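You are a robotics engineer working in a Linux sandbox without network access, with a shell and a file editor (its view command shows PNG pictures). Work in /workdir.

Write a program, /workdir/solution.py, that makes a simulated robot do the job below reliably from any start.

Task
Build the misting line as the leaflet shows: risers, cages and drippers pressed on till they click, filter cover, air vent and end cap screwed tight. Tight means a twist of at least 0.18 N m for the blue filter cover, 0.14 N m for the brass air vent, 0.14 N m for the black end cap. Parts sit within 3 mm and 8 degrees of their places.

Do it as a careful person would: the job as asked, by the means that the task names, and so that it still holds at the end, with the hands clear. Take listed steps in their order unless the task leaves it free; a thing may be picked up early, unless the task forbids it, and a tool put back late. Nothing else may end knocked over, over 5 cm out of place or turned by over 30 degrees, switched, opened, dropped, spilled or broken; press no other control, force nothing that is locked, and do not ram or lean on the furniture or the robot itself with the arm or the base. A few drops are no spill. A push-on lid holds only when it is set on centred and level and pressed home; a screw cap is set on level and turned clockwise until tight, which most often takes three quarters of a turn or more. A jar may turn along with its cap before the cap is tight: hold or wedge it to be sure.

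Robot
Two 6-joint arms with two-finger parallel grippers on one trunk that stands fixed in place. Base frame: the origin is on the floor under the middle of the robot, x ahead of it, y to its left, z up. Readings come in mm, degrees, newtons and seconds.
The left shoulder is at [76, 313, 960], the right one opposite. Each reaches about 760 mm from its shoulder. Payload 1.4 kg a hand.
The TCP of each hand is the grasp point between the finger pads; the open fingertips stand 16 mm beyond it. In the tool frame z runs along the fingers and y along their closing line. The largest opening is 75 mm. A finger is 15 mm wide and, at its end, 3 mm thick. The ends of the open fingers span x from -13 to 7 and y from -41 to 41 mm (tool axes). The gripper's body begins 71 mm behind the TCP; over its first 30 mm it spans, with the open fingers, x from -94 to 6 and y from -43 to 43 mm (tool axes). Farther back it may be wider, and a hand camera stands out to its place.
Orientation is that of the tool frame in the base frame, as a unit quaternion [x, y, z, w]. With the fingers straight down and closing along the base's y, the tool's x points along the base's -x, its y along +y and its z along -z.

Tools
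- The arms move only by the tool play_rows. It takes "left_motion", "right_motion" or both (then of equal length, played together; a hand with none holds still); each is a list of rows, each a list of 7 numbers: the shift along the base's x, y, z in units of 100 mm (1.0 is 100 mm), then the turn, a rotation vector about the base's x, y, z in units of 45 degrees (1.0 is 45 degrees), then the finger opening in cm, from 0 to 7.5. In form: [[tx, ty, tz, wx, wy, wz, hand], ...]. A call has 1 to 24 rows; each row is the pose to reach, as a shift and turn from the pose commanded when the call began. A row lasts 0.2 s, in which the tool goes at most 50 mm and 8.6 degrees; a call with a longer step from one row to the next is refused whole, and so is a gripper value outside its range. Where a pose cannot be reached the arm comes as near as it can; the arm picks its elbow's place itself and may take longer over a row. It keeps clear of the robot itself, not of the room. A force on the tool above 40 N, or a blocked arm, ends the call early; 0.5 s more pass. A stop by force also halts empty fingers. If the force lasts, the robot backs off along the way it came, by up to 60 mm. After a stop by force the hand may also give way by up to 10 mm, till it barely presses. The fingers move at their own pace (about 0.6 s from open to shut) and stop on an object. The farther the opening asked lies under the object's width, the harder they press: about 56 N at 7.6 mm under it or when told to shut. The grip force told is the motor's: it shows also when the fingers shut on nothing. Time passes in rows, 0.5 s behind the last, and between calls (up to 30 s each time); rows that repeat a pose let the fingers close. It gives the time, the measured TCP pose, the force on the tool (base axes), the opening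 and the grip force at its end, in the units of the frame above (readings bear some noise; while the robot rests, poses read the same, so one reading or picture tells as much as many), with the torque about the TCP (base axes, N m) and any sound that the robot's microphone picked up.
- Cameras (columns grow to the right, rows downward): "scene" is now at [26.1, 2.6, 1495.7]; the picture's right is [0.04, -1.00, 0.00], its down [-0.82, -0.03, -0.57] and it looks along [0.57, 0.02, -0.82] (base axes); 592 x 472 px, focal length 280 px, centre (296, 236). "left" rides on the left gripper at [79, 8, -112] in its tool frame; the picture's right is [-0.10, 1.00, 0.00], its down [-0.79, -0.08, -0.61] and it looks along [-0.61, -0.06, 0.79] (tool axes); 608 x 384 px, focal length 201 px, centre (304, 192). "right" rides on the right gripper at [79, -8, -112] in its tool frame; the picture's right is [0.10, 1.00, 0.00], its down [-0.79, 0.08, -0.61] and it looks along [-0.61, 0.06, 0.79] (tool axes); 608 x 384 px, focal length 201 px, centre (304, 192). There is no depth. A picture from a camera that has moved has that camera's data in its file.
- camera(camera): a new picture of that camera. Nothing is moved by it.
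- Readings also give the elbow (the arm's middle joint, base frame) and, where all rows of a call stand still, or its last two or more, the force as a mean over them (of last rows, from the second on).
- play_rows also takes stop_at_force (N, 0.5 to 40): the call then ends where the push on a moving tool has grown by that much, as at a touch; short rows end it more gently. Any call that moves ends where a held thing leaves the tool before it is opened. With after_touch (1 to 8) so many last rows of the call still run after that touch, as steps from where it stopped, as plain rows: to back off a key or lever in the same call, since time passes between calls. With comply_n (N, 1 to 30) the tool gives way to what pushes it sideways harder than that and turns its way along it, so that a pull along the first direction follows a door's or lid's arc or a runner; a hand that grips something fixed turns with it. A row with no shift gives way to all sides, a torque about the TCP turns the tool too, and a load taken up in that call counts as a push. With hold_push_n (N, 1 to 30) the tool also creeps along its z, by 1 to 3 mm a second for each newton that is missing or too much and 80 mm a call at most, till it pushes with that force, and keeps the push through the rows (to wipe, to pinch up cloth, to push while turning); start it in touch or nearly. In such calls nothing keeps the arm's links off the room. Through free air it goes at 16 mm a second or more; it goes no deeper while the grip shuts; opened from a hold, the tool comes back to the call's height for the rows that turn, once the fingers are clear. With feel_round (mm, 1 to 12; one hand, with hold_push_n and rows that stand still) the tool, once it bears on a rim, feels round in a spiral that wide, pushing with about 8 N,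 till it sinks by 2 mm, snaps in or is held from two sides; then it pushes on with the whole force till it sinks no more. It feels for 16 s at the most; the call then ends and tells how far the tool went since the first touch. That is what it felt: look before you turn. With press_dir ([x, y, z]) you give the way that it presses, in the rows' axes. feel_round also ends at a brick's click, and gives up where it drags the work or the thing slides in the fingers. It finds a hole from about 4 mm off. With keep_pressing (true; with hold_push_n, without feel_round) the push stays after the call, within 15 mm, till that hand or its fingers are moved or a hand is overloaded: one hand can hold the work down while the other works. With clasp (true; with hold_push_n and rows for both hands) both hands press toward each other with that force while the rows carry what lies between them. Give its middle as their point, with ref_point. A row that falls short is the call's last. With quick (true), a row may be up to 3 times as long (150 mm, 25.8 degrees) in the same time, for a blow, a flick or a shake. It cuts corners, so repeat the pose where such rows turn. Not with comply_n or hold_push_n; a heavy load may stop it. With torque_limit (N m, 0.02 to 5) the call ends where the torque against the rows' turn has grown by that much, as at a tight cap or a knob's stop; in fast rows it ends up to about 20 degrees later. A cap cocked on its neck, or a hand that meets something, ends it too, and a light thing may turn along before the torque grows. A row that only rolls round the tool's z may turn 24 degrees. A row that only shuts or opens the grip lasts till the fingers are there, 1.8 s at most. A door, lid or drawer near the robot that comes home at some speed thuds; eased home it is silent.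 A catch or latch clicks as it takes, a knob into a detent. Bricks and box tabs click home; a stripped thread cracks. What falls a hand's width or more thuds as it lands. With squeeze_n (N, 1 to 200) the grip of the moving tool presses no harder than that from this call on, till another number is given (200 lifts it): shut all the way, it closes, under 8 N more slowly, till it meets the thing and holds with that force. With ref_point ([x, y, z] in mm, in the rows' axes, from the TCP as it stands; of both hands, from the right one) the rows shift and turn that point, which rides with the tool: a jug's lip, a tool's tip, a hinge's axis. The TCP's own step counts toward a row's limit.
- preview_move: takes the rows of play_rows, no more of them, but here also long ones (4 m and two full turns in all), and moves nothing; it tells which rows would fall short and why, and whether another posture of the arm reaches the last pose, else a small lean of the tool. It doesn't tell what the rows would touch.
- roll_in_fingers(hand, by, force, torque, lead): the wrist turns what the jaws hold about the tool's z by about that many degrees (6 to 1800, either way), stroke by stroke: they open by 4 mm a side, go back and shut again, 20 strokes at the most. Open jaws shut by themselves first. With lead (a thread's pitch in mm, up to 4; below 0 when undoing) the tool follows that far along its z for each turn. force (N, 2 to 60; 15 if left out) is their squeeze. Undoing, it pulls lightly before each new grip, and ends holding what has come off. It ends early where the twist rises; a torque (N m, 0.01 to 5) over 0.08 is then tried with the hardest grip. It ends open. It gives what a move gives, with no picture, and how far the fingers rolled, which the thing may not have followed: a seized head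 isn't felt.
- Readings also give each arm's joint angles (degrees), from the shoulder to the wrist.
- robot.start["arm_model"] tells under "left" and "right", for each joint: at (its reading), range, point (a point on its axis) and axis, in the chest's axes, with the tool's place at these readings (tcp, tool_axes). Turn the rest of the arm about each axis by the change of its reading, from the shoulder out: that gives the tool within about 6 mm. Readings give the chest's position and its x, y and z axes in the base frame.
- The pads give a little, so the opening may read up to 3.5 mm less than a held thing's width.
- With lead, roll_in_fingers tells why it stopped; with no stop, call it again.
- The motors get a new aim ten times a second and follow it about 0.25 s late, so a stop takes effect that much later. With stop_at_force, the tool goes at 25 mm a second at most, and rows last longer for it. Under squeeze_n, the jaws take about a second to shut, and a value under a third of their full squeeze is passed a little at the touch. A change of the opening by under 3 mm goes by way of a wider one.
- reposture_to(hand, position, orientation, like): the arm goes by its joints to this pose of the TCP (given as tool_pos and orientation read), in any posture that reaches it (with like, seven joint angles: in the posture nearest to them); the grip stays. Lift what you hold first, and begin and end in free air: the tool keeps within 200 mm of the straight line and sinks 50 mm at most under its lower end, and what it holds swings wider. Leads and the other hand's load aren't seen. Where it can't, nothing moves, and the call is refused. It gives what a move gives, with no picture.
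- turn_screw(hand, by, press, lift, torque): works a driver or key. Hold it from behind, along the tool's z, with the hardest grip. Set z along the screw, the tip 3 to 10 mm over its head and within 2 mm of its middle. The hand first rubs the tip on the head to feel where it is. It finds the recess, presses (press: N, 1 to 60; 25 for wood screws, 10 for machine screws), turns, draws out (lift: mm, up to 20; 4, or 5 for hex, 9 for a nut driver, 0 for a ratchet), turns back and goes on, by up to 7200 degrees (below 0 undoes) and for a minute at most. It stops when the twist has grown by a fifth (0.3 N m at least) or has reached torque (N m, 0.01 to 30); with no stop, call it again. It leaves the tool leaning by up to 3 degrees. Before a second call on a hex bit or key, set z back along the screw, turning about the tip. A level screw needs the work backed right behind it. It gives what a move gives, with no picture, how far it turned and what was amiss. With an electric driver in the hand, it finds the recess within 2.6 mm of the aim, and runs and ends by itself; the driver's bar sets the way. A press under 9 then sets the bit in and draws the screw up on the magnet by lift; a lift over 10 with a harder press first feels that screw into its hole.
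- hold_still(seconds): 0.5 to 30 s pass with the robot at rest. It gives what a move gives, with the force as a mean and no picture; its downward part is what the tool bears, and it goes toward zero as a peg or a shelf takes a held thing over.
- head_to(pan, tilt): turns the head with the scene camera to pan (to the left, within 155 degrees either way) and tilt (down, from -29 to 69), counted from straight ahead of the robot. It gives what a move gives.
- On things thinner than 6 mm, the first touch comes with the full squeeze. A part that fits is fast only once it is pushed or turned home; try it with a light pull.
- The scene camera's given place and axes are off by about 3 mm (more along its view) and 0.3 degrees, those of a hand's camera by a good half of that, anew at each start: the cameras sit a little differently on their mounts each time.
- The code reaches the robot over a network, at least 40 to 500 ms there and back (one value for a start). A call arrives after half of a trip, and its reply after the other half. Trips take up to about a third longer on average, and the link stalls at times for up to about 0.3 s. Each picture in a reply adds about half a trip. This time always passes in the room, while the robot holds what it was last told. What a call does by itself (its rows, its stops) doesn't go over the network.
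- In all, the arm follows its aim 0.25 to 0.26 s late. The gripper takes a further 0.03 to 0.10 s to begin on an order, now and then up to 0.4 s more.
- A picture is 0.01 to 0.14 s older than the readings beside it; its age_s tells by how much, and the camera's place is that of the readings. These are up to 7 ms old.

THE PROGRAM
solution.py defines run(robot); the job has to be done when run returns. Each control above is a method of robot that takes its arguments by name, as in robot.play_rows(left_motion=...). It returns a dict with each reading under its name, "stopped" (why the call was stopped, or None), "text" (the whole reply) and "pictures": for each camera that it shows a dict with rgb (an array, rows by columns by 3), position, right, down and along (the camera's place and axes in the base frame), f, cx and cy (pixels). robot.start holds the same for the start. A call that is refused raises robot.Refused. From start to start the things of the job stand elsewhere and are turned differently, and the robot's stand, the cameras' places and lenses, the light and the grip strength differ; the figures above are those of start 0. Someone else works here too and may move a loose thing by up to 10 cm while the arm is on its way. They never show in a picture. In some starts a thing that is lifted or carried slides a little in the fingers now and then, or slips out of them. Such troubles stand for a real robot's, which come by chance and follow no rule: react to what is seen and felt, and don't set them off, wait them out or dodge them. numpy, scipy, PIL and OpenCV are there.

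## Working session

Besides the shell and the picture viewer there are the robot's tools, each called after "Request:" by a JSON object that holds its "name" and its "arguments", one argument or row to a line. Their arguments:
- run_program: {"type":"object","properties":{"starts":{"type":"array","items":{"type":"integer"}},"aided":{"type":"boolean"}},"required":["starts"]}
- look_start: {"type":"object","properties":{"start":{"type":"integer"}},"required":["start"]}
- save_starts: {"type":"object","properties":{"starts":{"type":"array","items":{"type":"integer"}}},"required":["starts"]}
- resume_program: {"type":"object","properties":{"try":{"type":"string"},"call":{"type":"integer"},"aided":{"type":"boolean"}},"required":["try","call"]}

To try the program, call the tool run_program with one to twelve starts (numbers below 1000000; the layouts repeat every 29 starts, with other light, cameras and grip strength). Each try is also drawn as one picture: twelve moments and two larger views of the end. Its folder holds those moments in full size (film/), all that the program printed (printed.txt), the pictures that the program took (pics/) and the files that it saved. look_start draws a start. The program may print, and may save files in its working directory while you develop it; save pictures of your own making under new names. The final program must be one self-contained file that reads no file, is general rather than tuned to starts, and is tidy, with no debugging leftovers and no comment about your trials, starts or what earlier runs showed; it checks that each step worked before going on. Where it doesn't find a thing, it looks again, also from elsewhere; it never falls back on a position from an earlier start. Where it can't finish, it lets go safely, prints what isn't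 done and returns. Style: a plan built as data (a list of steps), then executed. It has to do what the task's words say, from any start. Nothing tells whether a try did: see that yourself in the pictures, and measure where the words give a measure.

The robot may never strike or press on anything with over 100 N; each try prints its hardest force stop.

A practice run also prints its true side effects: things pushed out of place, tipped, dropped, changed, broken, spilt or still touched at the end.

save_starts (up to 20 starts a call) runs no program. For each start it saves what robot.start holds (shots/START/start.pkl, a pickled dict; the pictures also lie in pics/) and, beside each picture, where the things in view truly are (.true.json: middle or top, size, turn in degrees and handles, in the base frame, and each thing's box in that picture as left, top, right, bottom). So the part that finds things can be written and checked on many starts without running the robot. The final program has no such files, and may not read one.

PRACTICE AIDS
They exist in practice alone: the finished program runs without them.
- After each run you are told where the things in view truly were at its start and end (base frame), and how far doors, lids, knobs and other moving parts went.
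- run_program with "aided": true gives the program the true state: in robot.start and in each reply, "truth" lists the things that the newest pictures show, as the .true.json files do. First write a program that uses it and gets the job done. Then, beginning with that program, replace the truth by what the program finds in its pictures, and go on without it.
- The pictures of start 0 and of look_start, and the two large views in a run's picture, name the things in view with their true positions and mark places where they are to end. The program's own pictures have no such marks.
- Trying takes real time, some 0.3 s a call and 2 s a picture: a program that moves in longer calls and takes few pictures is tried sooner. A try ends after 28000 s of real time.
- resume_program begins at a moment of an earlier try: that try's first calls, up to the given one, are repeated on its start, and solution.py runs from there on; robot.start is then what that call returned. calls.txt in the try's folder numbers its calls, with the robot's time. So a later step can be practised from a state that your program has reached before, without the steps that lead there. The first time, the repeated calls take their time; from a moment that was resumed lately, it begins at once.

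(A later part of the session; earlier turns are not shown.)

```bash
cd /workdir/dev; cat src/3_vision.py src/4_world.py
```

```text
# ---------------------------------------------------------------- pictures

CHANNELS = np.array([[0.577, 0.577, 0.577], [1.2, 0, -1.2], [-0.7, 1.4, -0.7]], np.float32)

# The stretches of outline that a picture should show of one body: place, normal, the colour step
# across it, which side the body lies on, and how the place follows a small move of the body.
Outline = namedtuple("Outline", "uv normal step side slope")
Fit = namedtuple("Fit", "score twist info pull")


def picture_pose(picture):
    u, _, v = np.linalg.svd(np.c_[picture["right"], picture["down"], picture["along"]])
    return pose(picture["position"], u @ v)


class View:
    """A picture, with its colours balanced on the table's top."""

    def __init__(self, picture, camera):
        self.camera, self.pose, self.f = camera, camera.pose, picture["f"]
        self.centre = np.array([picture["cx"], picture["cy"]]) - 0.5
        self.corner = np.array(picture["rgb"].shape[1::-1]) - 1
        self.rgb = self.balanced(np.asarray(picture["rgb"], np.float32))
        self.light = cv2.GaussianBlur((self.rgb / 255) ** 2.2, (0, 0), 0.6)
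        self.slopes = {}

    def balanced(self, rgb):
        tone = np.log((rgb[2::4, 2::4] + 1) / TABLE_TOP)
        rays = self.rays(np.argwhere(tone[..., 0] < np.inf)[:, ::-1] * 4 + 2).reshape(tone.shape)
        floor = self.pose[:3, 3] + rays * (TABLE - self.pose[2, 3]) / np.minimum(rays[..., 2:], -0.01)
        table = (np.abs(floor[..., :2] - [550, 0]) < [200, 500]).all(2)
        gain = np.zeros(3)
        for tint, bright in ((0.35, 0.55), (0.15, 0.4), (0.09, 0.35)):
            plain = table & (np.ptp(tone - gain, axis=2) < tint) & (np.abs((tone - gain).mean(2)) < bright)
            gain = np.median(tone[plain], axis=0) if plain.sum() > 60 else gain
        near = cv2.GaussianBlur(np.dstack([(tone - gain) * plain[..., None], plain]), (0, 0), 5)
        gain = gain + near[..., :3] / (near[..., 3:] + 0.03)
        return rgb * cv2.resize(np.exp(-gain).astype(np.float32), rgb.shape[1::-1])

    def project(self, points):
        c = (points - self.pose[:3, 3]) @ self.pose[:3, :3]
        return c[..., :2] / np.maximum(c[..., 2:], 1) * self.f + self.centre, c[..., 2]

    def rays(self, uv):
        return unit(np.c_[(uv - self.centre) / self.f, np.ones(len(uv))]) @ self.pose[:3, :3].T

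    def slope(self, points, T):
        """Pixels that points move by, for a small shift and turn of the frame T."""
        c = carry(inverse(self.pose), points)
        lens = np.concatenate([np.broadcast_to(np.eye(2), (len(c), 2, 2)), -(c[:, :2] / c[:, 2:])[:, :, None]], 2)
        shift = lens * (self.f / c[:, 2, None, None]) @ self.pose[:3, :3].T @ T[:3, :3]
        return np.concatenate([shift, np.cross(carry(inverse(T), points)[:, None], shift)], 2)

    def match(self, line, uv, reach):
        """Offset along the normal, and quality, of the edge that lies nearest to each place."""
        s = np.arange(-reach - 0.5, reach + 0.6, 0.5)
        at, along = uv[:, None] + s[:, None] * line.normal[:, None], line.normal[:, None, ::-1] * [1, -1]
        light = sum(cv2.remap(self.light, (at + k * along).astype(np.float32), None, cv2.INTER_CUBIC,
                              borderMode=cv2.BORDER_REPLICATE) for k in (-1, 0, 1))
        light = np.maximum(light / 3, 1e-5)
        seen, wanted = 255 * light ** (1 / 2.2) @ CHANNELS.T, line.step @ CHANNELS.T
        quality = likeness(seen[:, 2:] - seen[:, :-2], wanted[:, None], 0.12)
        edge = np.einsum("nsc,nc->ns", light[:, 2:] - light[:, :-2], wanted @ CHANNELS / (light.mean(1) + 0.01) ** 0.55)
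        peak = (edge[:, 1:-1] >= edge[:, :-2]) & (edge[:, 1:-1] > edge[:, 2:])
        rank = peak * quality[:, 1:-1] * np.exp(-1.4 * (s[2:-2] / reach) ** 2)
        i, j = np.arange(len(uv)), rank.argmax(1) + 1
        a, b, c = edge[i, j - 1], edge[i, j], edge[i, j + 1]
        offset = s[j + 1] + 0.25 * np.clip((a - c) / np.minimum(a - 2 * b + c, -1e-9), -1, 1)
        before, after = light[i, j - 1].mean(1), light[i, j + 3].mean(1)
        bloom = 0.3 * (after - before) / (after + before)       # bright things look larger than they are
        return offset + bloom, quality[i, j] * (rank.max(1) > 0.02)

    def search(self, line, cov, rng, tries=400):
        """The move of a body, within cov, that lays its outline best on the picture's edges."""
        some = rng.permutation(len(line.uv))[:250]
        uv, normal, wanted = line.uv[some], line.normal[some].astype(np.float32), line.step[some] @ CHANNELS.T
        values, vectors = np.linalg.eigh(cov)
        root = vectors * np.sqrt(np.abs(values))
        slope = (line.slope[some] @ root).reshape(-1, 6).T
        blur = np.sqrt((slope ** 2).sum() / len(uv)) / 2
        best, width = np.zeros((1, 6)), 1.3
        for count in (tries, tries // 2, tries // 3, tries // 4):
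            z = np.vstack([best, best[rng.integers(len(best), size=count)] + width * rng.normal(size=(count, 6))])
            x, y = np.clip(uv + 0.5 + (z @ slope).reshape(len(z), -1, 2), 0, self.corner).astype(int).transpose(2, 0, 1)
            both = self.gradients(int(np.clip(blur * width, 1, 4)))[y, x]
            across = both[..., :3] * normal[:, :1] + both[..., 3:] * normal[:, 1:]
            fits = likeness(across, wanted.astype(np.float32), 0.15, np.linalg.norm(both, axis=2))
            best, width = z[np.argsort(0.002 * (z * z).sum(1) - fits.mean(1))[:6]], width * 0.42
        return root @ best[0]

    def gradients(self, blur):
        if blur not in self.slopes:
            down, right = np.gradient(cv2.GaussianBlur(self.rgb @ CHANNELS.T, (0, 0), blur) * 2 * blur, axis=(0, 1))
            self.slopes[blur] = np.dstack([right, down])
        return self.slopes[blur]

    def settle(self, line, twist, cov):
        """Fits a body's outline from a first guess; also tells how much the picture knows of its pose."""
        rows = np.einsum("nk,nkj->nj", line.normal, line.slope)
        rows = np.c_[rows, 0.15 * line.side, 0.06 * line.normal]    # the whole outline may be swollen or displaced
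        prior = np.eye(9)
        prior[:6, :6] = np.linalg.inv(cov + np.diag(spread(0.02, 0.02, 0.02, 0.02) ** 2))
        x = np.r_[twist, 0, 0, 0]
        for reach, tolerance in ((2.5, 1.2), (2, 0.7), (1.5, 0.5), (1.5, 0.4)):
            shift = line.slope @ x[:6]
            offset, quality = self.match(line, line.uv + shift, reach)
            offset += (shift * line.normal).sum(1)
            for _ in range(2):
                weight = quality / (1 + ((offset - rows @ x) / tolerance / 1.5) ** 2) ** 2
                weight *= min(1, 120 / (weight.sum() + 1)) / 0.35 ** 2
                info, pull = rows.T * weight @ rows, rows.T * weight @ offset
                x = np.linalg.solve(info + prior, pull)
        contrast = np.minimum(np.linalg.norm(line.step, axis=1), 70)
        close = np.minimum(quality / 0.5, 1) * np.exp(-((offset - rows @ x) / 0.8) ** 2)
        through = info[:6, 6:] @ np.linalg.inv(info[6:, 6:] + np.eye(3))
        return Fit(close @ contrast / (contrast.sum() + 100), x[:6],
                   info[:6, :6] - through @ info[6:, :6], pull[:6] - through @ pull[6:])

    def fit(self, line, cov, rng, enough=0.62):
        best = self.settle(line, np.zeros(6), cov)
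        if best.score < enough:
            best = max(best, self.settle(line, self.search(line, cov, rng), cov), key=lambda fit: fit.score)
        return best


def likeness(seen, wanted, share, strength=None):
    """0 to 1: how well a colour gradient agrees with the expected step."""
    size = np.linalg.norm(wanted, axis=-1)
    along = np.maximum((seen * wanted).sum(-1) / size, 0)
    strength = np.linalg.norm(seen, axis=-1) if strength is None else strength
    return (along / (strength + 2)) ** 2 * np.tanh(along / (4 + share * size))


def resemblance(rgb, colour):
    """0 to 1 for each pixel: how much more it looks like the colour than like the table."""
    def nearness(colour, luma, chroma):
        d = np.log((rgb + 12) / np.add(colour, 12, dtype=np.float32))
        mean = d.mean(-1)
        return np.exp(-0.5 * (((d - mean[..., None]) ** 2).sum(-1) / chroma ** 2 + (mean / luma) ** 2))

    near = nearness(colour, 0.3, 0.08 + 0.45 * np.log(np.add(colour, 12)).std())
    return near / (near + nearness(TABLE_TOP, 0.25, 0.06) + 0.15)


def cast(solids, eye, rays):
    """Distance, number and colour of the first of the solids, (pieces, pose), that each ray meets."""
    depth = np.where(rays[:, 2] < -0.02, (TABLE - eye[2]) / np.minimum(rays[:, 2], -0.02), 1e4)
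    who, rgb = np.full(len(rays), -1), np.tile(np.array(TABLE_TOP, float), (len(rays), 1))
    for number, (pieces, T) in enumerate(solids):
        o, d = carry(inverse(T), eye), rays @ T[:3, :3]
        for piece in pieces:
            to = piece.middle - o
            clear = to @ to - piece.size ** 2
            near = np.flatnonzero(d @ to > (np.sqrt(clear) if clear > 0 else -np.inf))
            if len(near):
                t, colour, normal = piece.hit(o, d[near])
                first = t < depth[near]
                near = near[first]
                depth[near], who[near] = t[first], number
                rgb[near] = colour[first] * (0.72 + 0.28 * normal[first] @ T[2, :3])[:, None]
    return depth, who, rgb


def outlines(view, solids, numbers):
    """For each numbered solid, the Outline that the view should show, or None."""
    eye, points, tangents, owner = view.pose[:3, 3], [np.zeros((0, 3))], [np.zeros((0, 3))], []
    for number in numbers:
        pieces, T = solids[number]
        o = carry(inverse(T), eye)
        for piece in pieces:
            distance = max(np.linalg.norm(piece.middle - o) - piece.size / 2, 40)
            step = np.clip(piece.size * view.f / distance / 6, 1.2, 3.5) * distance / view.f
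            for p, t in piece.outline(o, step):
                points.append(carry(T, p))
                tangents.append(t @ T[:3, :3].T)
                owner += [number] * len(p)
    points, tangents, owner = np.vstack(points), np.vstack(tangents), np.array(owner, int)
    uv, ahead = view.project(points)
    keep = (ahead > 20) & (uv > 4).all(1) & (uv < view.corner - 4).all(1)
    points, tangents, owner, uv = points[keep], tangents[keep], owner[keep], uv[keep]
    normal = unit(view.project(points + 0.01 * tangents)[0] - uv)[:, ::-1] * [-1, 1]
    across = uv + np.array([-1.6, -0.4, 0.4, 1.6])[:, None, None] * normal
    depth, who, rgb = (a.reshape(4, len(uv), *a.shape[1:]) for a in cast(solids, eye, view.rays(across.reshape(-1, 2))))
    distance, step = np.linalg.norm(points - eye, axis=1), rgb[2] - rgb[1]
    size, crowd = np.linalg.norm(step, axis=1), np.linalg.norm(rgb[[0, 3]] - rgb[[1, 2]], axis=2).max(0)
    side = 1.0 * (who[1] == owner) - (who[2] == owner)
    clean = ((np.abs(depth[1:3].min(0) - distance) < 2 + 0.03 * distance) & (who[1:3] == owner).any(0)
             & (size > np.where(side, 14, 22)) & (crowd < 0.45 * size))
    found = []
    for number in numbers:
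        k = clean & (owner == number)
        found.append(Outline(uv[k], normal[k], step[k], side[k], view.slope(points[k], solids[number][1]))
                     if k.sum() >= 8 else None)
    return found


# ---------------------------------------------------------------- the model of the table

STANDING, IN_HOLE, HELD = spread(3, 0.1, 0.2, 2), spread(0.7, 0.2, 2.5), spread(2, 2, 5)
WORK_AREA = np.mgrid[300:930:3, -540:540:3].transpose(1, 2, 0).astype(np.float32)


class Body:
    """A part, holder or camera whose pose, given in its parent's frame, the filter estimates."""

    def __init__(self, world, kind):
        self.world, self.kind, self.pieces = world, kind, SHAPES.get(kind, [])
        self.slot = world.enrol(self, 6)
        self.parent = self.local = self.slack = self.score = None
        self.misses, self.not_at, self.sure, self.fitted = 0, [], True, False

    @property
    def known(self):
        return self.local is not None and (self.parent is None or self.parent.known)

    @property
    def pose(self):
        return self.parent.pose @ self.local if self.parent else self.local

    def put(self, parent, local, doubt, slack=None):
        """Sets the pose anew. The slack is how far it may jump from one picture to the next."""
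        self.parent, self.local, self.slack = parent, local, doubt if slack is None else slack
        self.misses = 0
        self.world.cov[self.slot, :] = self.world.cov[:, self.slot] = 0
        self.loosen(doubt)

    def loosen(self, doubt):
        self.world.cov[self.slot, self.slot] += np.diag(doubt ** 2)

    def jacobian(self):
        J = self.parent.jacobian() if self.parent else np.zeros((6, len(self.world.cov)))
        J[:, self.slot] += adjoint(self.pose)
        return J

    def nudge(self, step):
        if self.local is not None:
            self.local = self.local @ pose(step[:3], rot(step[3:]))

    def family(self):
        """The body and the parts in it, each with its pose in the body's frame."""
        return [(self, np.eye(4))] + [(part, part.local) for part in self.world.bodies
                                      if part.parent is self and part.local is not None]


def joined(lines, frame):
    """The outlines of several bodies as one, moving with a common frame."""
    lines = [line._replace(slope=line.slope @ adjoint(inverse(body.pose) @ frame)) for body, line in lines]
    return Outline(*map(np.concatenate, zip(*lines)))


class World:
    """Everything the program believes, and the Kalman filter that corrects it."""

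    def __init__(self):
        self.cov, self.members, self.arms = np.zeros((0, 0)), [], []
        self.rng = np.random.default_rng(0)
        self.bodies = [Body(self, kind) for kind in ["manifold", "leaflet", *PACKED, *LOOSE]]
        self.line, self.range = self.bodies[0], 220
        for holder, parts in PACKED.items():
            for kind, x, z in parts:
                self.bodies.append(Body(self, kind))
                self.bodies[-1].put(self.of_kind(holder)[0], pose((x, 0, z)), IN_HOLE)

    def enrol(self, member, count):
        self.members.append(member)
        self.cov = np.pad(self.cov, (0, count))
        return slice(len(self.cov) - count, len(self.cov))

    def of_kind(self, kind):
        return [body for body in self.bodies if body.kind == kind]

    def nudge(self, step):
        for member in self.members:
            member.nudge(step[member.slot])

    def solids(self):
        """The bodies that have a pose, and their solids followed by those of the arms."""
        bodies = [arm.fingers for arm in self.arms] + [body for body in self.bodies if body.known]
        return bodies, [(body.pieces, body.pose) for body in bodies] + [s for arm in self.arms for s in arm.solids()]

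    def sights(self, view):
        """Each body that the view should show, its outline, and how the states move it before the camera."""
        bodies, solids = self.solids()
        own, camera = view.camera.parent, view.camera.jacobian()
        numbers = [i for i, body in enumerate(bodies)
                   if body.kind != "fingers" or body.parent is own and not own.load]
        seen = [(bodies[i], line) for i, line in zip(numbers, outlines(view, solids, numbers)) if line]
        seen.sort(key=lambda pair: (pair[0].kind != "fingers", pair[0].kind == "leaflet", pair[0] is not self.line,
                                    -len(pair[1].uv)))
        return [(body, line, adjoint(inverse(body.pose)) @ (body.jacobian() - camera)) for body, line in seen]

    def align(self, view):
        """A first correction of an unsure camera, from all that stands on the table together."""
        lines = [(body, line) for body, line, _ in self.sights(view)
                 if body.kind != "leaflet" and body.parent not in self.arms]
        if lines:
            whole = joined(lines, self.line.pose)
            H = adjoint(inverse(self.line.pose)) @ (self.line.jacobian() - view.camera.jacobian())
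            cov = H @ self.cov @ H.T
            doubt = np.sqrt(np.median(np.einsum("nki,ij,nkj->n", whole.slope, cov, whole.slope)))
            if doubt > 2:
                twist = view.search(whole, cov, self.rng, 2500 if doubt > 5 else 600)
                return self.cov @ H.T @ np.linalg.solve(cov + 1e-9 * np.eye(6), twist)
        return np.zeros(len(self.cov))

    def observe(self, view):
        """Corrects the model by one picture, and scores every body that it should show."""
        total = self.align(view) if self.line.known else np.zeros(len(self.cov))
        self.nudge(total)
        for _ in range(3):
            view.pose = view.camera.pose
            step, cov, shift = -total, self.cov.copy(), 0
            for body in self.bodies:
                body.score = None
            for body, line, H in self.sights(view):
                mean, doubt, slack = H @ step, H @ cov @ H.T, np.diag(body.slack ** 2)
                fit = view.fit(line, doubt + slack + np.outer(mean, mean), self.rng)
                body.score = fit.score
                if fit.score < 0.42:
                    continue
                pull, gain = fit.pull - fit.info @ mean, np.linalg.inv(np.eye(6) + fit.info @ doubt)
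                if (fit.twist - mean) @ gain @ pull > 20:
                    if fit.score < 0.55 and body.parent not in self.arms:
                        continue
                    cov[body.slot, body.slot] += slack
                    gain = np.linalg.inv(np.eye(6) + fit.info @ (doubt + slack))
                gain = cov @ H.T @ gain
                step = step + gain @ pull
                cov -= gain @ fit.info @ H @ cov
                shift = max(shift, np.abs(line.slope @ fit.twist).mean())
            self.nudge(step)
            total += step
            if shift < 0.8:
                break
        self.cov, view.pose = (cov + cov.T) / 2, view.camera.pose
        for body in self.bodies:
            if body.score is not None:
                body.misses = body.misses + 1 if body.score < (0.3 if body.sure else 0.45) else 0

    def proposals(self, view, body, turns, count):
        """Free places on the table where the picture has the colours of the body, turned in one of these ways."""
        painted = np.zeros_like(view.rgb) + np.float32(TABLE_TOP)
        for pieces, T in self.solids()[1]:
            for piece in pieces:
                uv, ahead = view.project(carry(T, piece.corners))
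                if (ahead > 5).sum() > 2:
                    hull = cv2.convexHull(np.clip(uv[ahead > 5], -9000, 9000).round().astype(np.int32))
                    cv2.fillConvexPoly(painted, hull, VAGUE if piece.tone == PAPER else piece.tone)
        corners = np.vstack([piece.corners for piece in body.pieces])
        size, middle = np.ptp(corners, axis=0).max(), (corners.min(0) + corners.max(0)) / 2
        stride, centre = 1 if size < 100 else 2, [550, 0, TABLE]
        grid, maps, found = WORK_AREA[::stride, ::stride], {}, []
        floor = carry(inverse(view.pose), np.dstack([grid, 0 * grid[..., 0] + TABLE])).astype(np.float32)
        allowed = np.ones(grid.shape[:2], bool)
        if self.line.known and body.kind != "leaflet":
            place = carry(inverse(self.line.pose), np.dstack([grid, 0 * allowed]))
            allowed = (np.abs(place[..., 0] - 200) < self.range + 180) & (place[..., 1] < self.range)
        for spot in body.not_at:
            allowed &= np.linalg.norm(grid - spot, axis=2) > 12
        for R in turns:
            lift = UP * -(corners @ R.T)[:, 2].min() - (R @ middle) * [1, 1, 0]
            score = np.zeros(grid.shape[:2], np.float32)
            for point, colour, weight in self.sample(body, pose(lift + centre, R), view.pose[:3, 3]):
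                if colour not in maps:
                    free = np.nan_to_num(1 - resemblance(painted, colour) / 0.87)
                    maps[colour] = (resemblance(view.rgb, colour) * free + 0.15 * (1 - free)).astype(np.float32)
                c = floor + np.float32((point - centre) @ view.pose[:3, :3])
                uv = c[..., :2] / np.maximum(c[..., 2:], 1) * np.float32(view.f) + np.float32(view.centre)
                score += weight * cv2.remap(maps[colour], uv, None, cv2.INTER_LINEAR)
            score -= 0.7 * cv2.GaussianBlur(score, (0, 0), min(size, 90) / 3 / stride)
            peaks = (score == cv2.dilate(score, np.ones((9, 9)))) & (score > 0.12) & allowed
            found += [(s, pose(lift + [*xy, TABLE], R)) for s, xy in zip(score[peaks], grid[peaks])]
        found.sort(key=lambda pair: -pair[0])
        free = ((s, T) for s, T in found if self.room(carry(T, corners[::3]), floor=False).min() > -4)
        return list(itertools.islice(free, count))

    def sample(self, body, T, eye):
        """Some points of the body and its parts that the eye sees, with their colours and weights."""
        solids, points, tones = [(member.pieces, T @ local) for member, local in body.family()], [], []
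        pieces = [(number, piece, at) for number, (pieces, at) in enumerate(solids) for piece in pieces]
        for number, piece, at in pieces:
            mix = self.rng.dirichlet([0.6 / len(piece.corners) ** 0.5] * len(piece.corners), 150)
            rays = unit(carry(at, mix @ piece.corners) - eye)
            depth, who, rgb = cast([solids[number]], eye, rays)
            own = (who == 0) & (np.abs(np.log(rgb / piece.tone)).max(1) < 0.3)
            points += list((eye + rays * depth[:, None])[own][:max(36 // len(pieces), 2)])
            tones += [piece.tone] * (len(points) - len(tones))
        return [(point, tone, 1 / tones.count(tone) / len(set(tones))) for point, tone in zip(points, tones)]

    def trial(self, view, body, doubt):
        """Moves a body, with the parts in it, onto the nearest outline that fits. Gives the score."""
        members, score = [member for member, _ in body.family()], 0
        for _ in range(2):
            bodies, solids = self.solids()
            lines = outlines(view, solids, [bodies.index(member) for member in members])
            if any(lines):
                whole = joined([pair for pair in zip(members, lines) if pair[1]], body.pose)
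                fit = view.fit(whole, np.diag(doubt ** 2), self.rng, 0.85)
                body.nudge(fit.twist)
                score = fit.score
        return score

    def find(self, view, body, lying=False):
        """Looks for one body, whose place isn't sure, all over a picture. Tells whether it was found."""
        if lying:
            doubt, turns = spread(3, 3, 8), [rot(UP * a * DEG) @ rot([0, 90 * DEG, 0]) for a in range(0, 360, 20)]
        else:
            doubt, turns = STANDING, [rot(UP * yaw * DEG) for yaw in YAWS.get(body.kind, [0])]
        before, body.parent, body.local = (body.parent, body.local), None, None
        best = (0.9 if body.kind in YAWS else 1.22 if view.camera.parent else 1.12, None)
        for colour, body.local in self.proposals(view, body, turns, 12 if lying else 6):
            score = self.trial(view, body, doubt * (3 if body.kind == "leaflet" else 1.3))
            if score > 0.5 and score + colour > best[0]:
                best = (score + colour, body.local)
        body.parent, body.local = before
        if best[1] is not None and not (body.known and np.linalg.norm(gap(body.pose, best[1])[:3]) < 5):
            body.put(None, best[1], doubt, 0 * doubt if body is self.line else doubt)
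        body.sure = best[1] is not None and (body.kind in YAWS or view.camera.parent is not None)
        body.best=best[0]
        return best[1] is not None

    def room(self, points, ignore=(), floor=True):
        """Each point's distance, up to 30, from the table and from all bodies but the ignored ones."""
        least = np.minimum(points[:, 2] - TABLE, 30) if floor else np.full(len(points), 30.0)
        low, high = points.min(0), points.max(0)
        for body in self.bodies:
            if body.known and body not in ignore:
                T = body.pose
                for piece in body.pieces:
                    middle, reach = carry(T, piece.middle), (piece.size + 30) ** 2
                    if ((middle - np.clip(middle, low, high)) ** 2).sum() < reach:
                        near = np.flatnonzero(((points - middle) ** 2).sum(1) < reach)
                        if len(near):
                            least[near] = np.minimum(least[near], piece.distance(carry(inverse(T), points[near])))
        return least
```

```bash
cd /workdir/dev; cat src/5_arm.py src/6_rig.py
```

```text
# ---------------------------------------------------------------- the arms

JOINTS = [0, 1, 3, 4, 5, 6]     # the third of the seven readings belongs to no joint
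FRICTION = np.radians([0.13, 0.45, 0.15, 0.2, 0.2, 0.15])       # how far each joint trails its aim


class Chain:
    """The nominal kinematics of one arm."""

    def __init__(self, start, side):
        model = start["arm_model"][side]
        chest = pose(start["chest position"], np.transpose(start["chest axes"]))
        self.zero, self.limits = np.radians(model["at"])[JOINTS], np.radians(model["range"])[JOINTS]
        self.points = carry(chest, model["point"])[JOINTS]
        self.axes = unit(np.array(model["axis"])[JOINTS] @ chest[:3, :3].T)
        u, _, v = np.linalg.svd(chest[:3, :3] @ np.transpose(model["tool_axes"]))
        self.tool = pose(carry(chest, model["tcp"]), u @ v)
        self.span = np.linalg.norm(np.diff(self.points[1:4], axis=0), axis=1).sum()

    def forward(self, q):
        """The tool's pose, and a point on each joint's axis with its direction."""
        R, t, points, axes = np.eye(3), np.zeros(3), [], []
        for point, axis, angle in zip(self.points, self.axes, q - self.zero):
            points.append(R @ point + t)
            axes.append(R @ axis)
            R = R @ rot(axis * angle)
            t = points[-1] - R @ point
        return pose(t, R) @ self.tool, np.array(points), np.array(axes)

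    def solve(self, T, q=None):
        """Joint angles for a pose, or None."""
        if q is None:
            q = np.array([self.heading(T[:3, 3]) * self.axes[0, 2], 0.7, 1.4, 0.5, 1.57, 0])
        if np.linalg.norm(carry(T @ inverse(self.tool), self.points[3]) - self.points[1]) > self.span + 110:
            return None
        weight = np.array([1, 1, 1, 200, 200, 200])
        for _ in range(16):
            now, points, axes = self.forward(q)
            error = gap(now, T) * weight
            if np.abs(error).max() < 0.03:
                return q
            J = np.c_[np.cross(axes, now[:3, 3] - points), axes].T * weight[:, None]
            step = np.linalg.solve(J.T @ J + 4 * np.eye(6), J.T @ error)
            q = np.clip(q + step * min(1, 0.5 / np.abs(step).max()), *self.limits.T)
        return None

    def heading(self, point):
        return np.arctan2(*(point - self.points[0])[1::-1])

    def weights(self, q):
        """The torque of gravity on each joint, roughly, in N m."""
        tool, points, axes = self.forward(q)
        masses = [(2, points[1:3].mean(0), 1.3), (3, points[2:4].mean(0), 1.0), (4, points[4], 0.4),
                  (5, points[5], 0.35), (6, carry(tool, [-35, 0, -95]), 0.75)]
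        levers = np.cross(axes, UP)
        return sum(0.00981 * kg * (np.arange(6) < n) * (levers * (at - points)).sum(1) for n, at, kg in masses)


class Arm:
    """Where one hand truly is: its readings, and the joints' offset, play and sag and the stand's shift."""

    parent, known = None, True
    PLAY = 0.12 * DEG

    def __init__(self, world, start, side):
        self.world, self.side, self.chain = world, side, Chain(start, side)
        self.slot, self.errors = world.enrol(self, 21), np.zeros(21)
        self.errors[15] = 0.4 * DEG
        world.cov[self.slot, self.slot] = np.diag(np.r_[
            np.radians([0.4, 0.6, 0.7, 2.5, 1.2, 2.5]), [self.PLAY] * 6, np.radians([0, 0.06, 0.1, 0.3, 0.3, 0.3]),
            7, 7, 5] ** 2)
        self.fingers, self.camera, self.load = Body(world, "fingers"), Body(world, "camera"), None
        self.fingers.put(self, np.eye(4), np.zeros(6))
        self.q, self.width, self.bias, self.pictures = np.radians(start[side + "_joint angles"])[JOINTS], None, 0, 0
        self.update(start)
        R = self.reading[:3, :3].T @ picture_pose(start["pictures"][side])[:3, :3]
        self.mount = pose((79, 7.7 if side == "left" else -7.7, -112.4), R)
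        self.camera.put(self, self.mount, spread(1.2, 2.2, 0.2, 0.2))
        self.opening, self.lead = self.width, np.zeros(6)
        world.arms.append(self)

    def update(self, reply):
        """Takes in the readings of a reply; joints that have moved have a new play."""
        side, cov = self.side, self.world.cov
        self.told = pose(reply[side + "_tool_pos"], Rotation.from_quat(reply[side + "_orientation"]).as_matrix())
        self.reading = pose(self.bias + np.zeros(3)) @ self.told
        self.force, self.torque = np.array(reply[side + "_force"]), np.array(reply[side + "_torque"])
        before, self.q = self.q, np.radians(reply[side + "_joint angles"])[JOINTS]
        travel = np.abs(self.q - before)
        kept, play = np.exp(-travel / (1.5 * DEG)), self.slot.start + np.arange(6, 12)
        self.errors[6:12] *= kept
        cov[play] *= kept[:, None]
        cov[:, play] *= kept
        cov[play, play] += (1 - kept ** 2) * self.PLAY ** 2
        cov[play - 6, play - 6] += travel * (0.08 * DEG) ** 2
        if self.width is None or abs(reply[side + "_width"] - self.width) > 0.15:
            self.width = reply[side + "_width"]
            self.fingers.pieces, self.rest = hand_shape(self.width)
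        self.refresh()

    def pictured(self, picture):
        """A picture's own pose is the newest reading; it also shows the bias of the others."""
        self.reading = picture_pose(picture) @ inverse(self.mount)
        self.pictures += 1
        self.bias = self.bias + (self.reading[:3, 3] - self.told[:3, 3] - self.bias) / min(self.pictures, 10)
        self.refresh()

    def bend(self, q):
        return self.errors[:6] + self.errors[6:12] + self.errors[12:18] * self.chain.weights(q)

    def refresh(self):
        bent, self.joints, self.axes = self.chain.forward(self.q + self.bend(self.q))
        self.joints += self.errors[18:]
        self.pose = pose(self.errors[18:]) @ bent @ inverse(self.chain.forward(self.q)[0]) @ self.reading

    def nudge(self, step):
        self.errors += step
        self.refresh()

    def jacobian(self):
        J, twists = np.zeros((6, len(self.world.cov))), np.c_[np.cross(self.joints, self.axes), self.axes].T
        J[:, self.slot] = np.c_[twists, twists, twists * self.chain.weights(self.q), np.eye(6, 3)]
        return J

    def solids(self):
        return [(self.rest, self.pose), ([rod(VAGUE, *self.joints[i:i + 2], 55) for i in (1, 2)], np.eye(4))]

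    def pose_at(self, q):
        return pose(self.errors[18:]) @ self.chain.forward(q + self.bend(q))[0]

    def angles(self, T, near=None, margin=1.0):
        """The joint readings at which the hand truly has the pose T, or None if that is too near a limit."""
        q = self.chain.solve(pose(-self.errors[18:]) @ T, None if near is None else near + self.bend(near))
        if q is not None:
            q = q - self.bend(q - self.bend(q))
            low, high = self.chain.limits.T + margin * np.radians([[3, 3, 18, 3, 8, 3], [-3, -3, -3, -3, -8, -3]])
            if (q > low).all() and (q < high).all():
                return q
        return None

    def here(self):
        q = self.angles(self.pose, self.q, margin=-1)
        return self.q if q is None else q

    def aims(self, path, gain):
        """The present aim of the joints, and those along a path, which lead it by what friction takes."""
        q, lead = self.here(), self.lead
        aims = [q + lead]
        for goal in path:
            lead = np.clip(lead + gain * (goal - q), -FRICTION, FRICTION)
            aims.append(goal + lead)
            q = goal
        return aims

    def along(self, q, poses, margin=0.1):
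        """Joint readings from q on through a list of poses, or None."""
        path = [q]
        for T in poses:
            path.append(self.angles(T, path[-1], margin))
            if path[-1] is None:
                return None
        return path[1:]

    def straight(self, q, target, speed=30, margin=0.3):
        start = self.pose_at(q)
        step = gap(start, target)
        rows = max(np.linalg.norm(step[:3]) / speed, np.linalg.norm(step[3:]) / (6.5 * DEG))
        return self.along(q, [moved(start, share * step) for share in eased(rows)], margin)

    def sweep(self, q, goal):
        """Joint readings along an even turn of all joints from q to goal."""
        poses = [self.chain.forward(q + (goal - q) * share)[0] for share in np.linspace(0, 1, 7)]
        steps = np.array([gap(a, b) for a, b in zip(poses, poses[1:])])
        rows = 6 * max(np.linalg.norm(steps[:, :3], axis=1).max() / 36,
                       np.linalg.norm(steps[:, 3:], axis=1).max() / (6.5 * DEG))
        return [q + (goal - q) * share for share in eased(rows)]

    def points(self, width=None):
        """Points on the hand and on what it holds, in the tool's frame."""
        points = [hand_points(round(self.width if width is None else width))]
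        if self.load:
            points += [carry(self.load.local, piece.corners) for piece in self.load.pieces]
        return np.vstack(points)


def eased(rows):
    """Shares of a way, at most 1 / rows apart, that start and end gently."""
    steps = np.array([0.5] + [1] * max(int(rows), 1) + [0.6, 0.25])
    return steps.cumsum() / steps.sum()


# ---------------------------------------------------------------- moving and looking

class Trouble(Exception):
    """Something went wrong that another attempt may mend."""


class Rig:
    """The robot's controls, kept in step with the model."""

    def __init__(self, robot):
        self.robot, self.world = robot, World()
        self.arms = [Arm(self.world, robot.start, side) for side in ("left", "right")]
        self.head = Body(self.world, "camera")

    def call(self, name, **arguments):
        reply = getattr(self.robot, name)(**arguments)
        for arm in self.arms:
            arm.update(reply)
        return reply

    def turn_head(self, pan, tilt):
        self.call("head_to", pan=pan, tilt=tilt)
        self.head.local = None

    def look(self, arm=None):
        """Takes a picture with a hand's camera, or the head's, and corrects the model by it."""
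        name = arm.side if arm else "scene"
        picture = self.robot.camera(camera=name)["pictures"][name]
        if arm:
            arm.pictured(picture)
        elif not self.head.known:
            self.head.put(None, picture_pose(picture), spread(2.5, 3.5, 0.35, 0.35))
        view = View(picture, arm.camera if arm else self.head)
        self.world.observe(view)
        return view

    def send(self, arm, steps, opening=None, **options):
        """Plays rows given as shift and turn from the commanded pose."""
        arm.opening = float(np.clip(arm.opening if opening is None else opening, 0, 75))
        rows = [[*map(float, np.r_[step[:3] / 100, step[3:] / (45 * DEG)]), arm.opening / 10] for step in steps]
        return self.call("play_rows", **{arm.side + "_motion": rows}, **options)

    def follow(self, arm, path, opening=None, lead=2.5, **options):
        """Moves through a list of joint readings; a stop on the way is a Trouble unless an option asks for one."""
        if path is None:
            raise Trouble("out of reach")
        for first in range(0, len(path), 24):
            aims = arm.aims(path[first:first + 24], lead)
            poses = [arm.chain.forward(q)[0] for q in aims]
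            reply = self.send(arm, [gap(poses[0], T) for T in poses[1:]], opening, **options)
            arm.lead = np.clip(aims[-1] - arm.here(), -FRICTION, FRICTION)
            if reply["stopped"]:
                arm.lead = np.zeros(6)
                if not options:
                    raise Trouble(f"the {arm.side} arm was stopped: {reply['stopped']}")
                break
        return reply

    def relax(self, arm):
        """Takes the strain off the arm: the pose that it has becomes its aim."""
        self.call("reposture_to", hand=arm.side, position=arm.told[:3, 3].tolist(),
                  orientation=Rotation.from_matrix(arm.told[:3, :3]).as_quat().tolist(),
                  like=np.insert(arm.q / DEG, 2, 0).tolist())
        arm.lead = np.zeros(6)

    def move(self, arm, target, speed=30, opening=None, **options):
        return self.follow(arm, arm.straight(arm.here(), target, speed, margin=0.1), opening, **options)

    def settle(self, arm, target, level=0.5, height=1.0, tries=7):
        """Corrects the soft arm step by step until it rests at the target."""
        for _ in range(tries):
            error = gap(arm.pose, target)
            if np.hypot(*error[:2]) < level and abs(error[2]) < height and np.linalg.norm(error[3:]) < 1.2 * DEG:
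                return True
            self.move(arm, moved(arm.pose, error * [0.65, 0.65, 0.5, 0.4, 0.4, 0.4]), 10, lead=0)
        return False

    def grip(self, arm, opening, squeeze=None):
        options = {"squeeze_n": squeeze} if squeeze else {}
        return self.send(arm, [np.zeros(6)] * 3, opening, **options)

    def travel(self, arm, target, opening=None):
        """Goes up, over and down to a pose in free air, above everything that stands loose."""
        world, q, goal = self.world, arm.here(), arm.angles(target, margin=0.3)
        points = arm.points(max(arm.width, opening or 0))
        tops = [carry(body.pose, piece.corners)[:, 2].max() for body in world.bodies for piece in body.pieces
                if body.known and body.kind != "leaflet" and not body.fitted and body is not arm.load]
        floor = max(tops, default=TABLE + 200) + 20
        if goal is None:
            raise Trouble("out of reach")
        for extra in (0, 25, 50, 80, 120):
            up, down = (self.lifted(arm, at, points, floor + extra) for at in (q, goal))
            over = arm.sweep(up[-1], down[-1])
            if all(world.room(carry(arm.pose_at(at), points), [arm.load]).min() > 11 for at in over[1:-2]):
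                if len(up) > 1:
                    self.follow(arm, up[1:])
                return self.follow(arm, arm.sweep(arm.here(), down[-1]) + down[::-1], opening)
        raise Trouble("no free way")

    @staticmethod
    def lifted(arm, q, points, floor):
        """The way straight up from q until the points are above the floor, leaning forward where reach runs out."""
        T = arm.pose_at(q)
        rise = floor - carry(T, points)[:, 2].min()
        if rise > 3:
            for lean in (0, 5, 10, 20):
                top = moved(raised(T, rise), np.r_[0, 0, 0, -T[:3, 1] * lean * DEG])
                path = arm.straight(q, top)
                if path:
                    return [q] + path
        return [q]

    def park(self, arm):
        sign = 1 if arm.side == "left" else -1
        target = pose((320, 420 * sign, 1010), tool_axes(0, 25 * DEG))
        if np.linalg.norm(gap(arm.pose, target)[:3]) > 40:
            self.travel(arm, target)

    def clear_for(self, arm):
        for other in self.arms:
            if other is not arm:
                self.park(other)

    def viewpoint(self, arm, point, distance, swing=0.0):
        """A pose from which the hand's camera looks down at the point, past the fingers."""
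        for tilt in (20, 30, 40, 50, 60):
            R = tool_axes(arm.chain.heading(point) + swing, tilt * DEG)
            sight = unit(R @ arm.mount[:3, :3] @ [0, -0.5, 1])
            T = pose(point - sight * distance - R @ arm.mount[:3, 3], R)
            T = raised(T, max(0, TABLE + 125 - carry(T, arm.points())[:, 2].min()))
            for up, back in itertools.product((0, 40), (0, 40)):
                at = pose(-back * unit(sight * [1, 1, 0])) @ raised(T, up)
                if arm.angles(at) is not None and self.world.room(carry(at, arm.points()), [arm.load]).min() > 28:
                    return at
        return None

    def recognise(self, view, lying=False):
        """Gives up bodies that aren't where they were, and looks for all that are missing."""
        world = self.world
        for body in world.bodies:
            if body.known and body.misses and not body.fitted and body.parent not in self.arms and body is not world.line:
                if not body.sure:
                    body.not_at = body.not_at[-3:] + [body.pose[:2, 3]]
                body.parent = body.local = None
        found = [world.find(view, body, lying) for body in world.bodies if body.local is None or not body.sure]
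        return any(found)

    def survey(self):
        """Finds the kit with the head's camera, then measures it, and the arms, with the hands' cameras."""
        world = self.world
        for arm in self.arms:
            self.park(arm)
        for pan, tilt in ((0, 52), (8, 56), (-8, 48)):
            self.turn_head(pan, tilt)
            self.recognise(self.look())
            if world.line.known:
                break
        else:
            raise Trouble("the manifold isn't in sight")
        for arm, spots in zip(self.arms, (((80, -90), (-70, -90), (170, -170)), ((320, -90), (480, -20), (230, -170)))):
            self.clear_for(arm)
            for distance, (x, y) in zip((300, 260, 230), spots):
                target = self.viewpoint(arm, carry(world.line.pose, [x, y, 0]), distance)
                if target is not None:
                    self.travel(arm, target)
                    self.recognise(self.look(arm))
```

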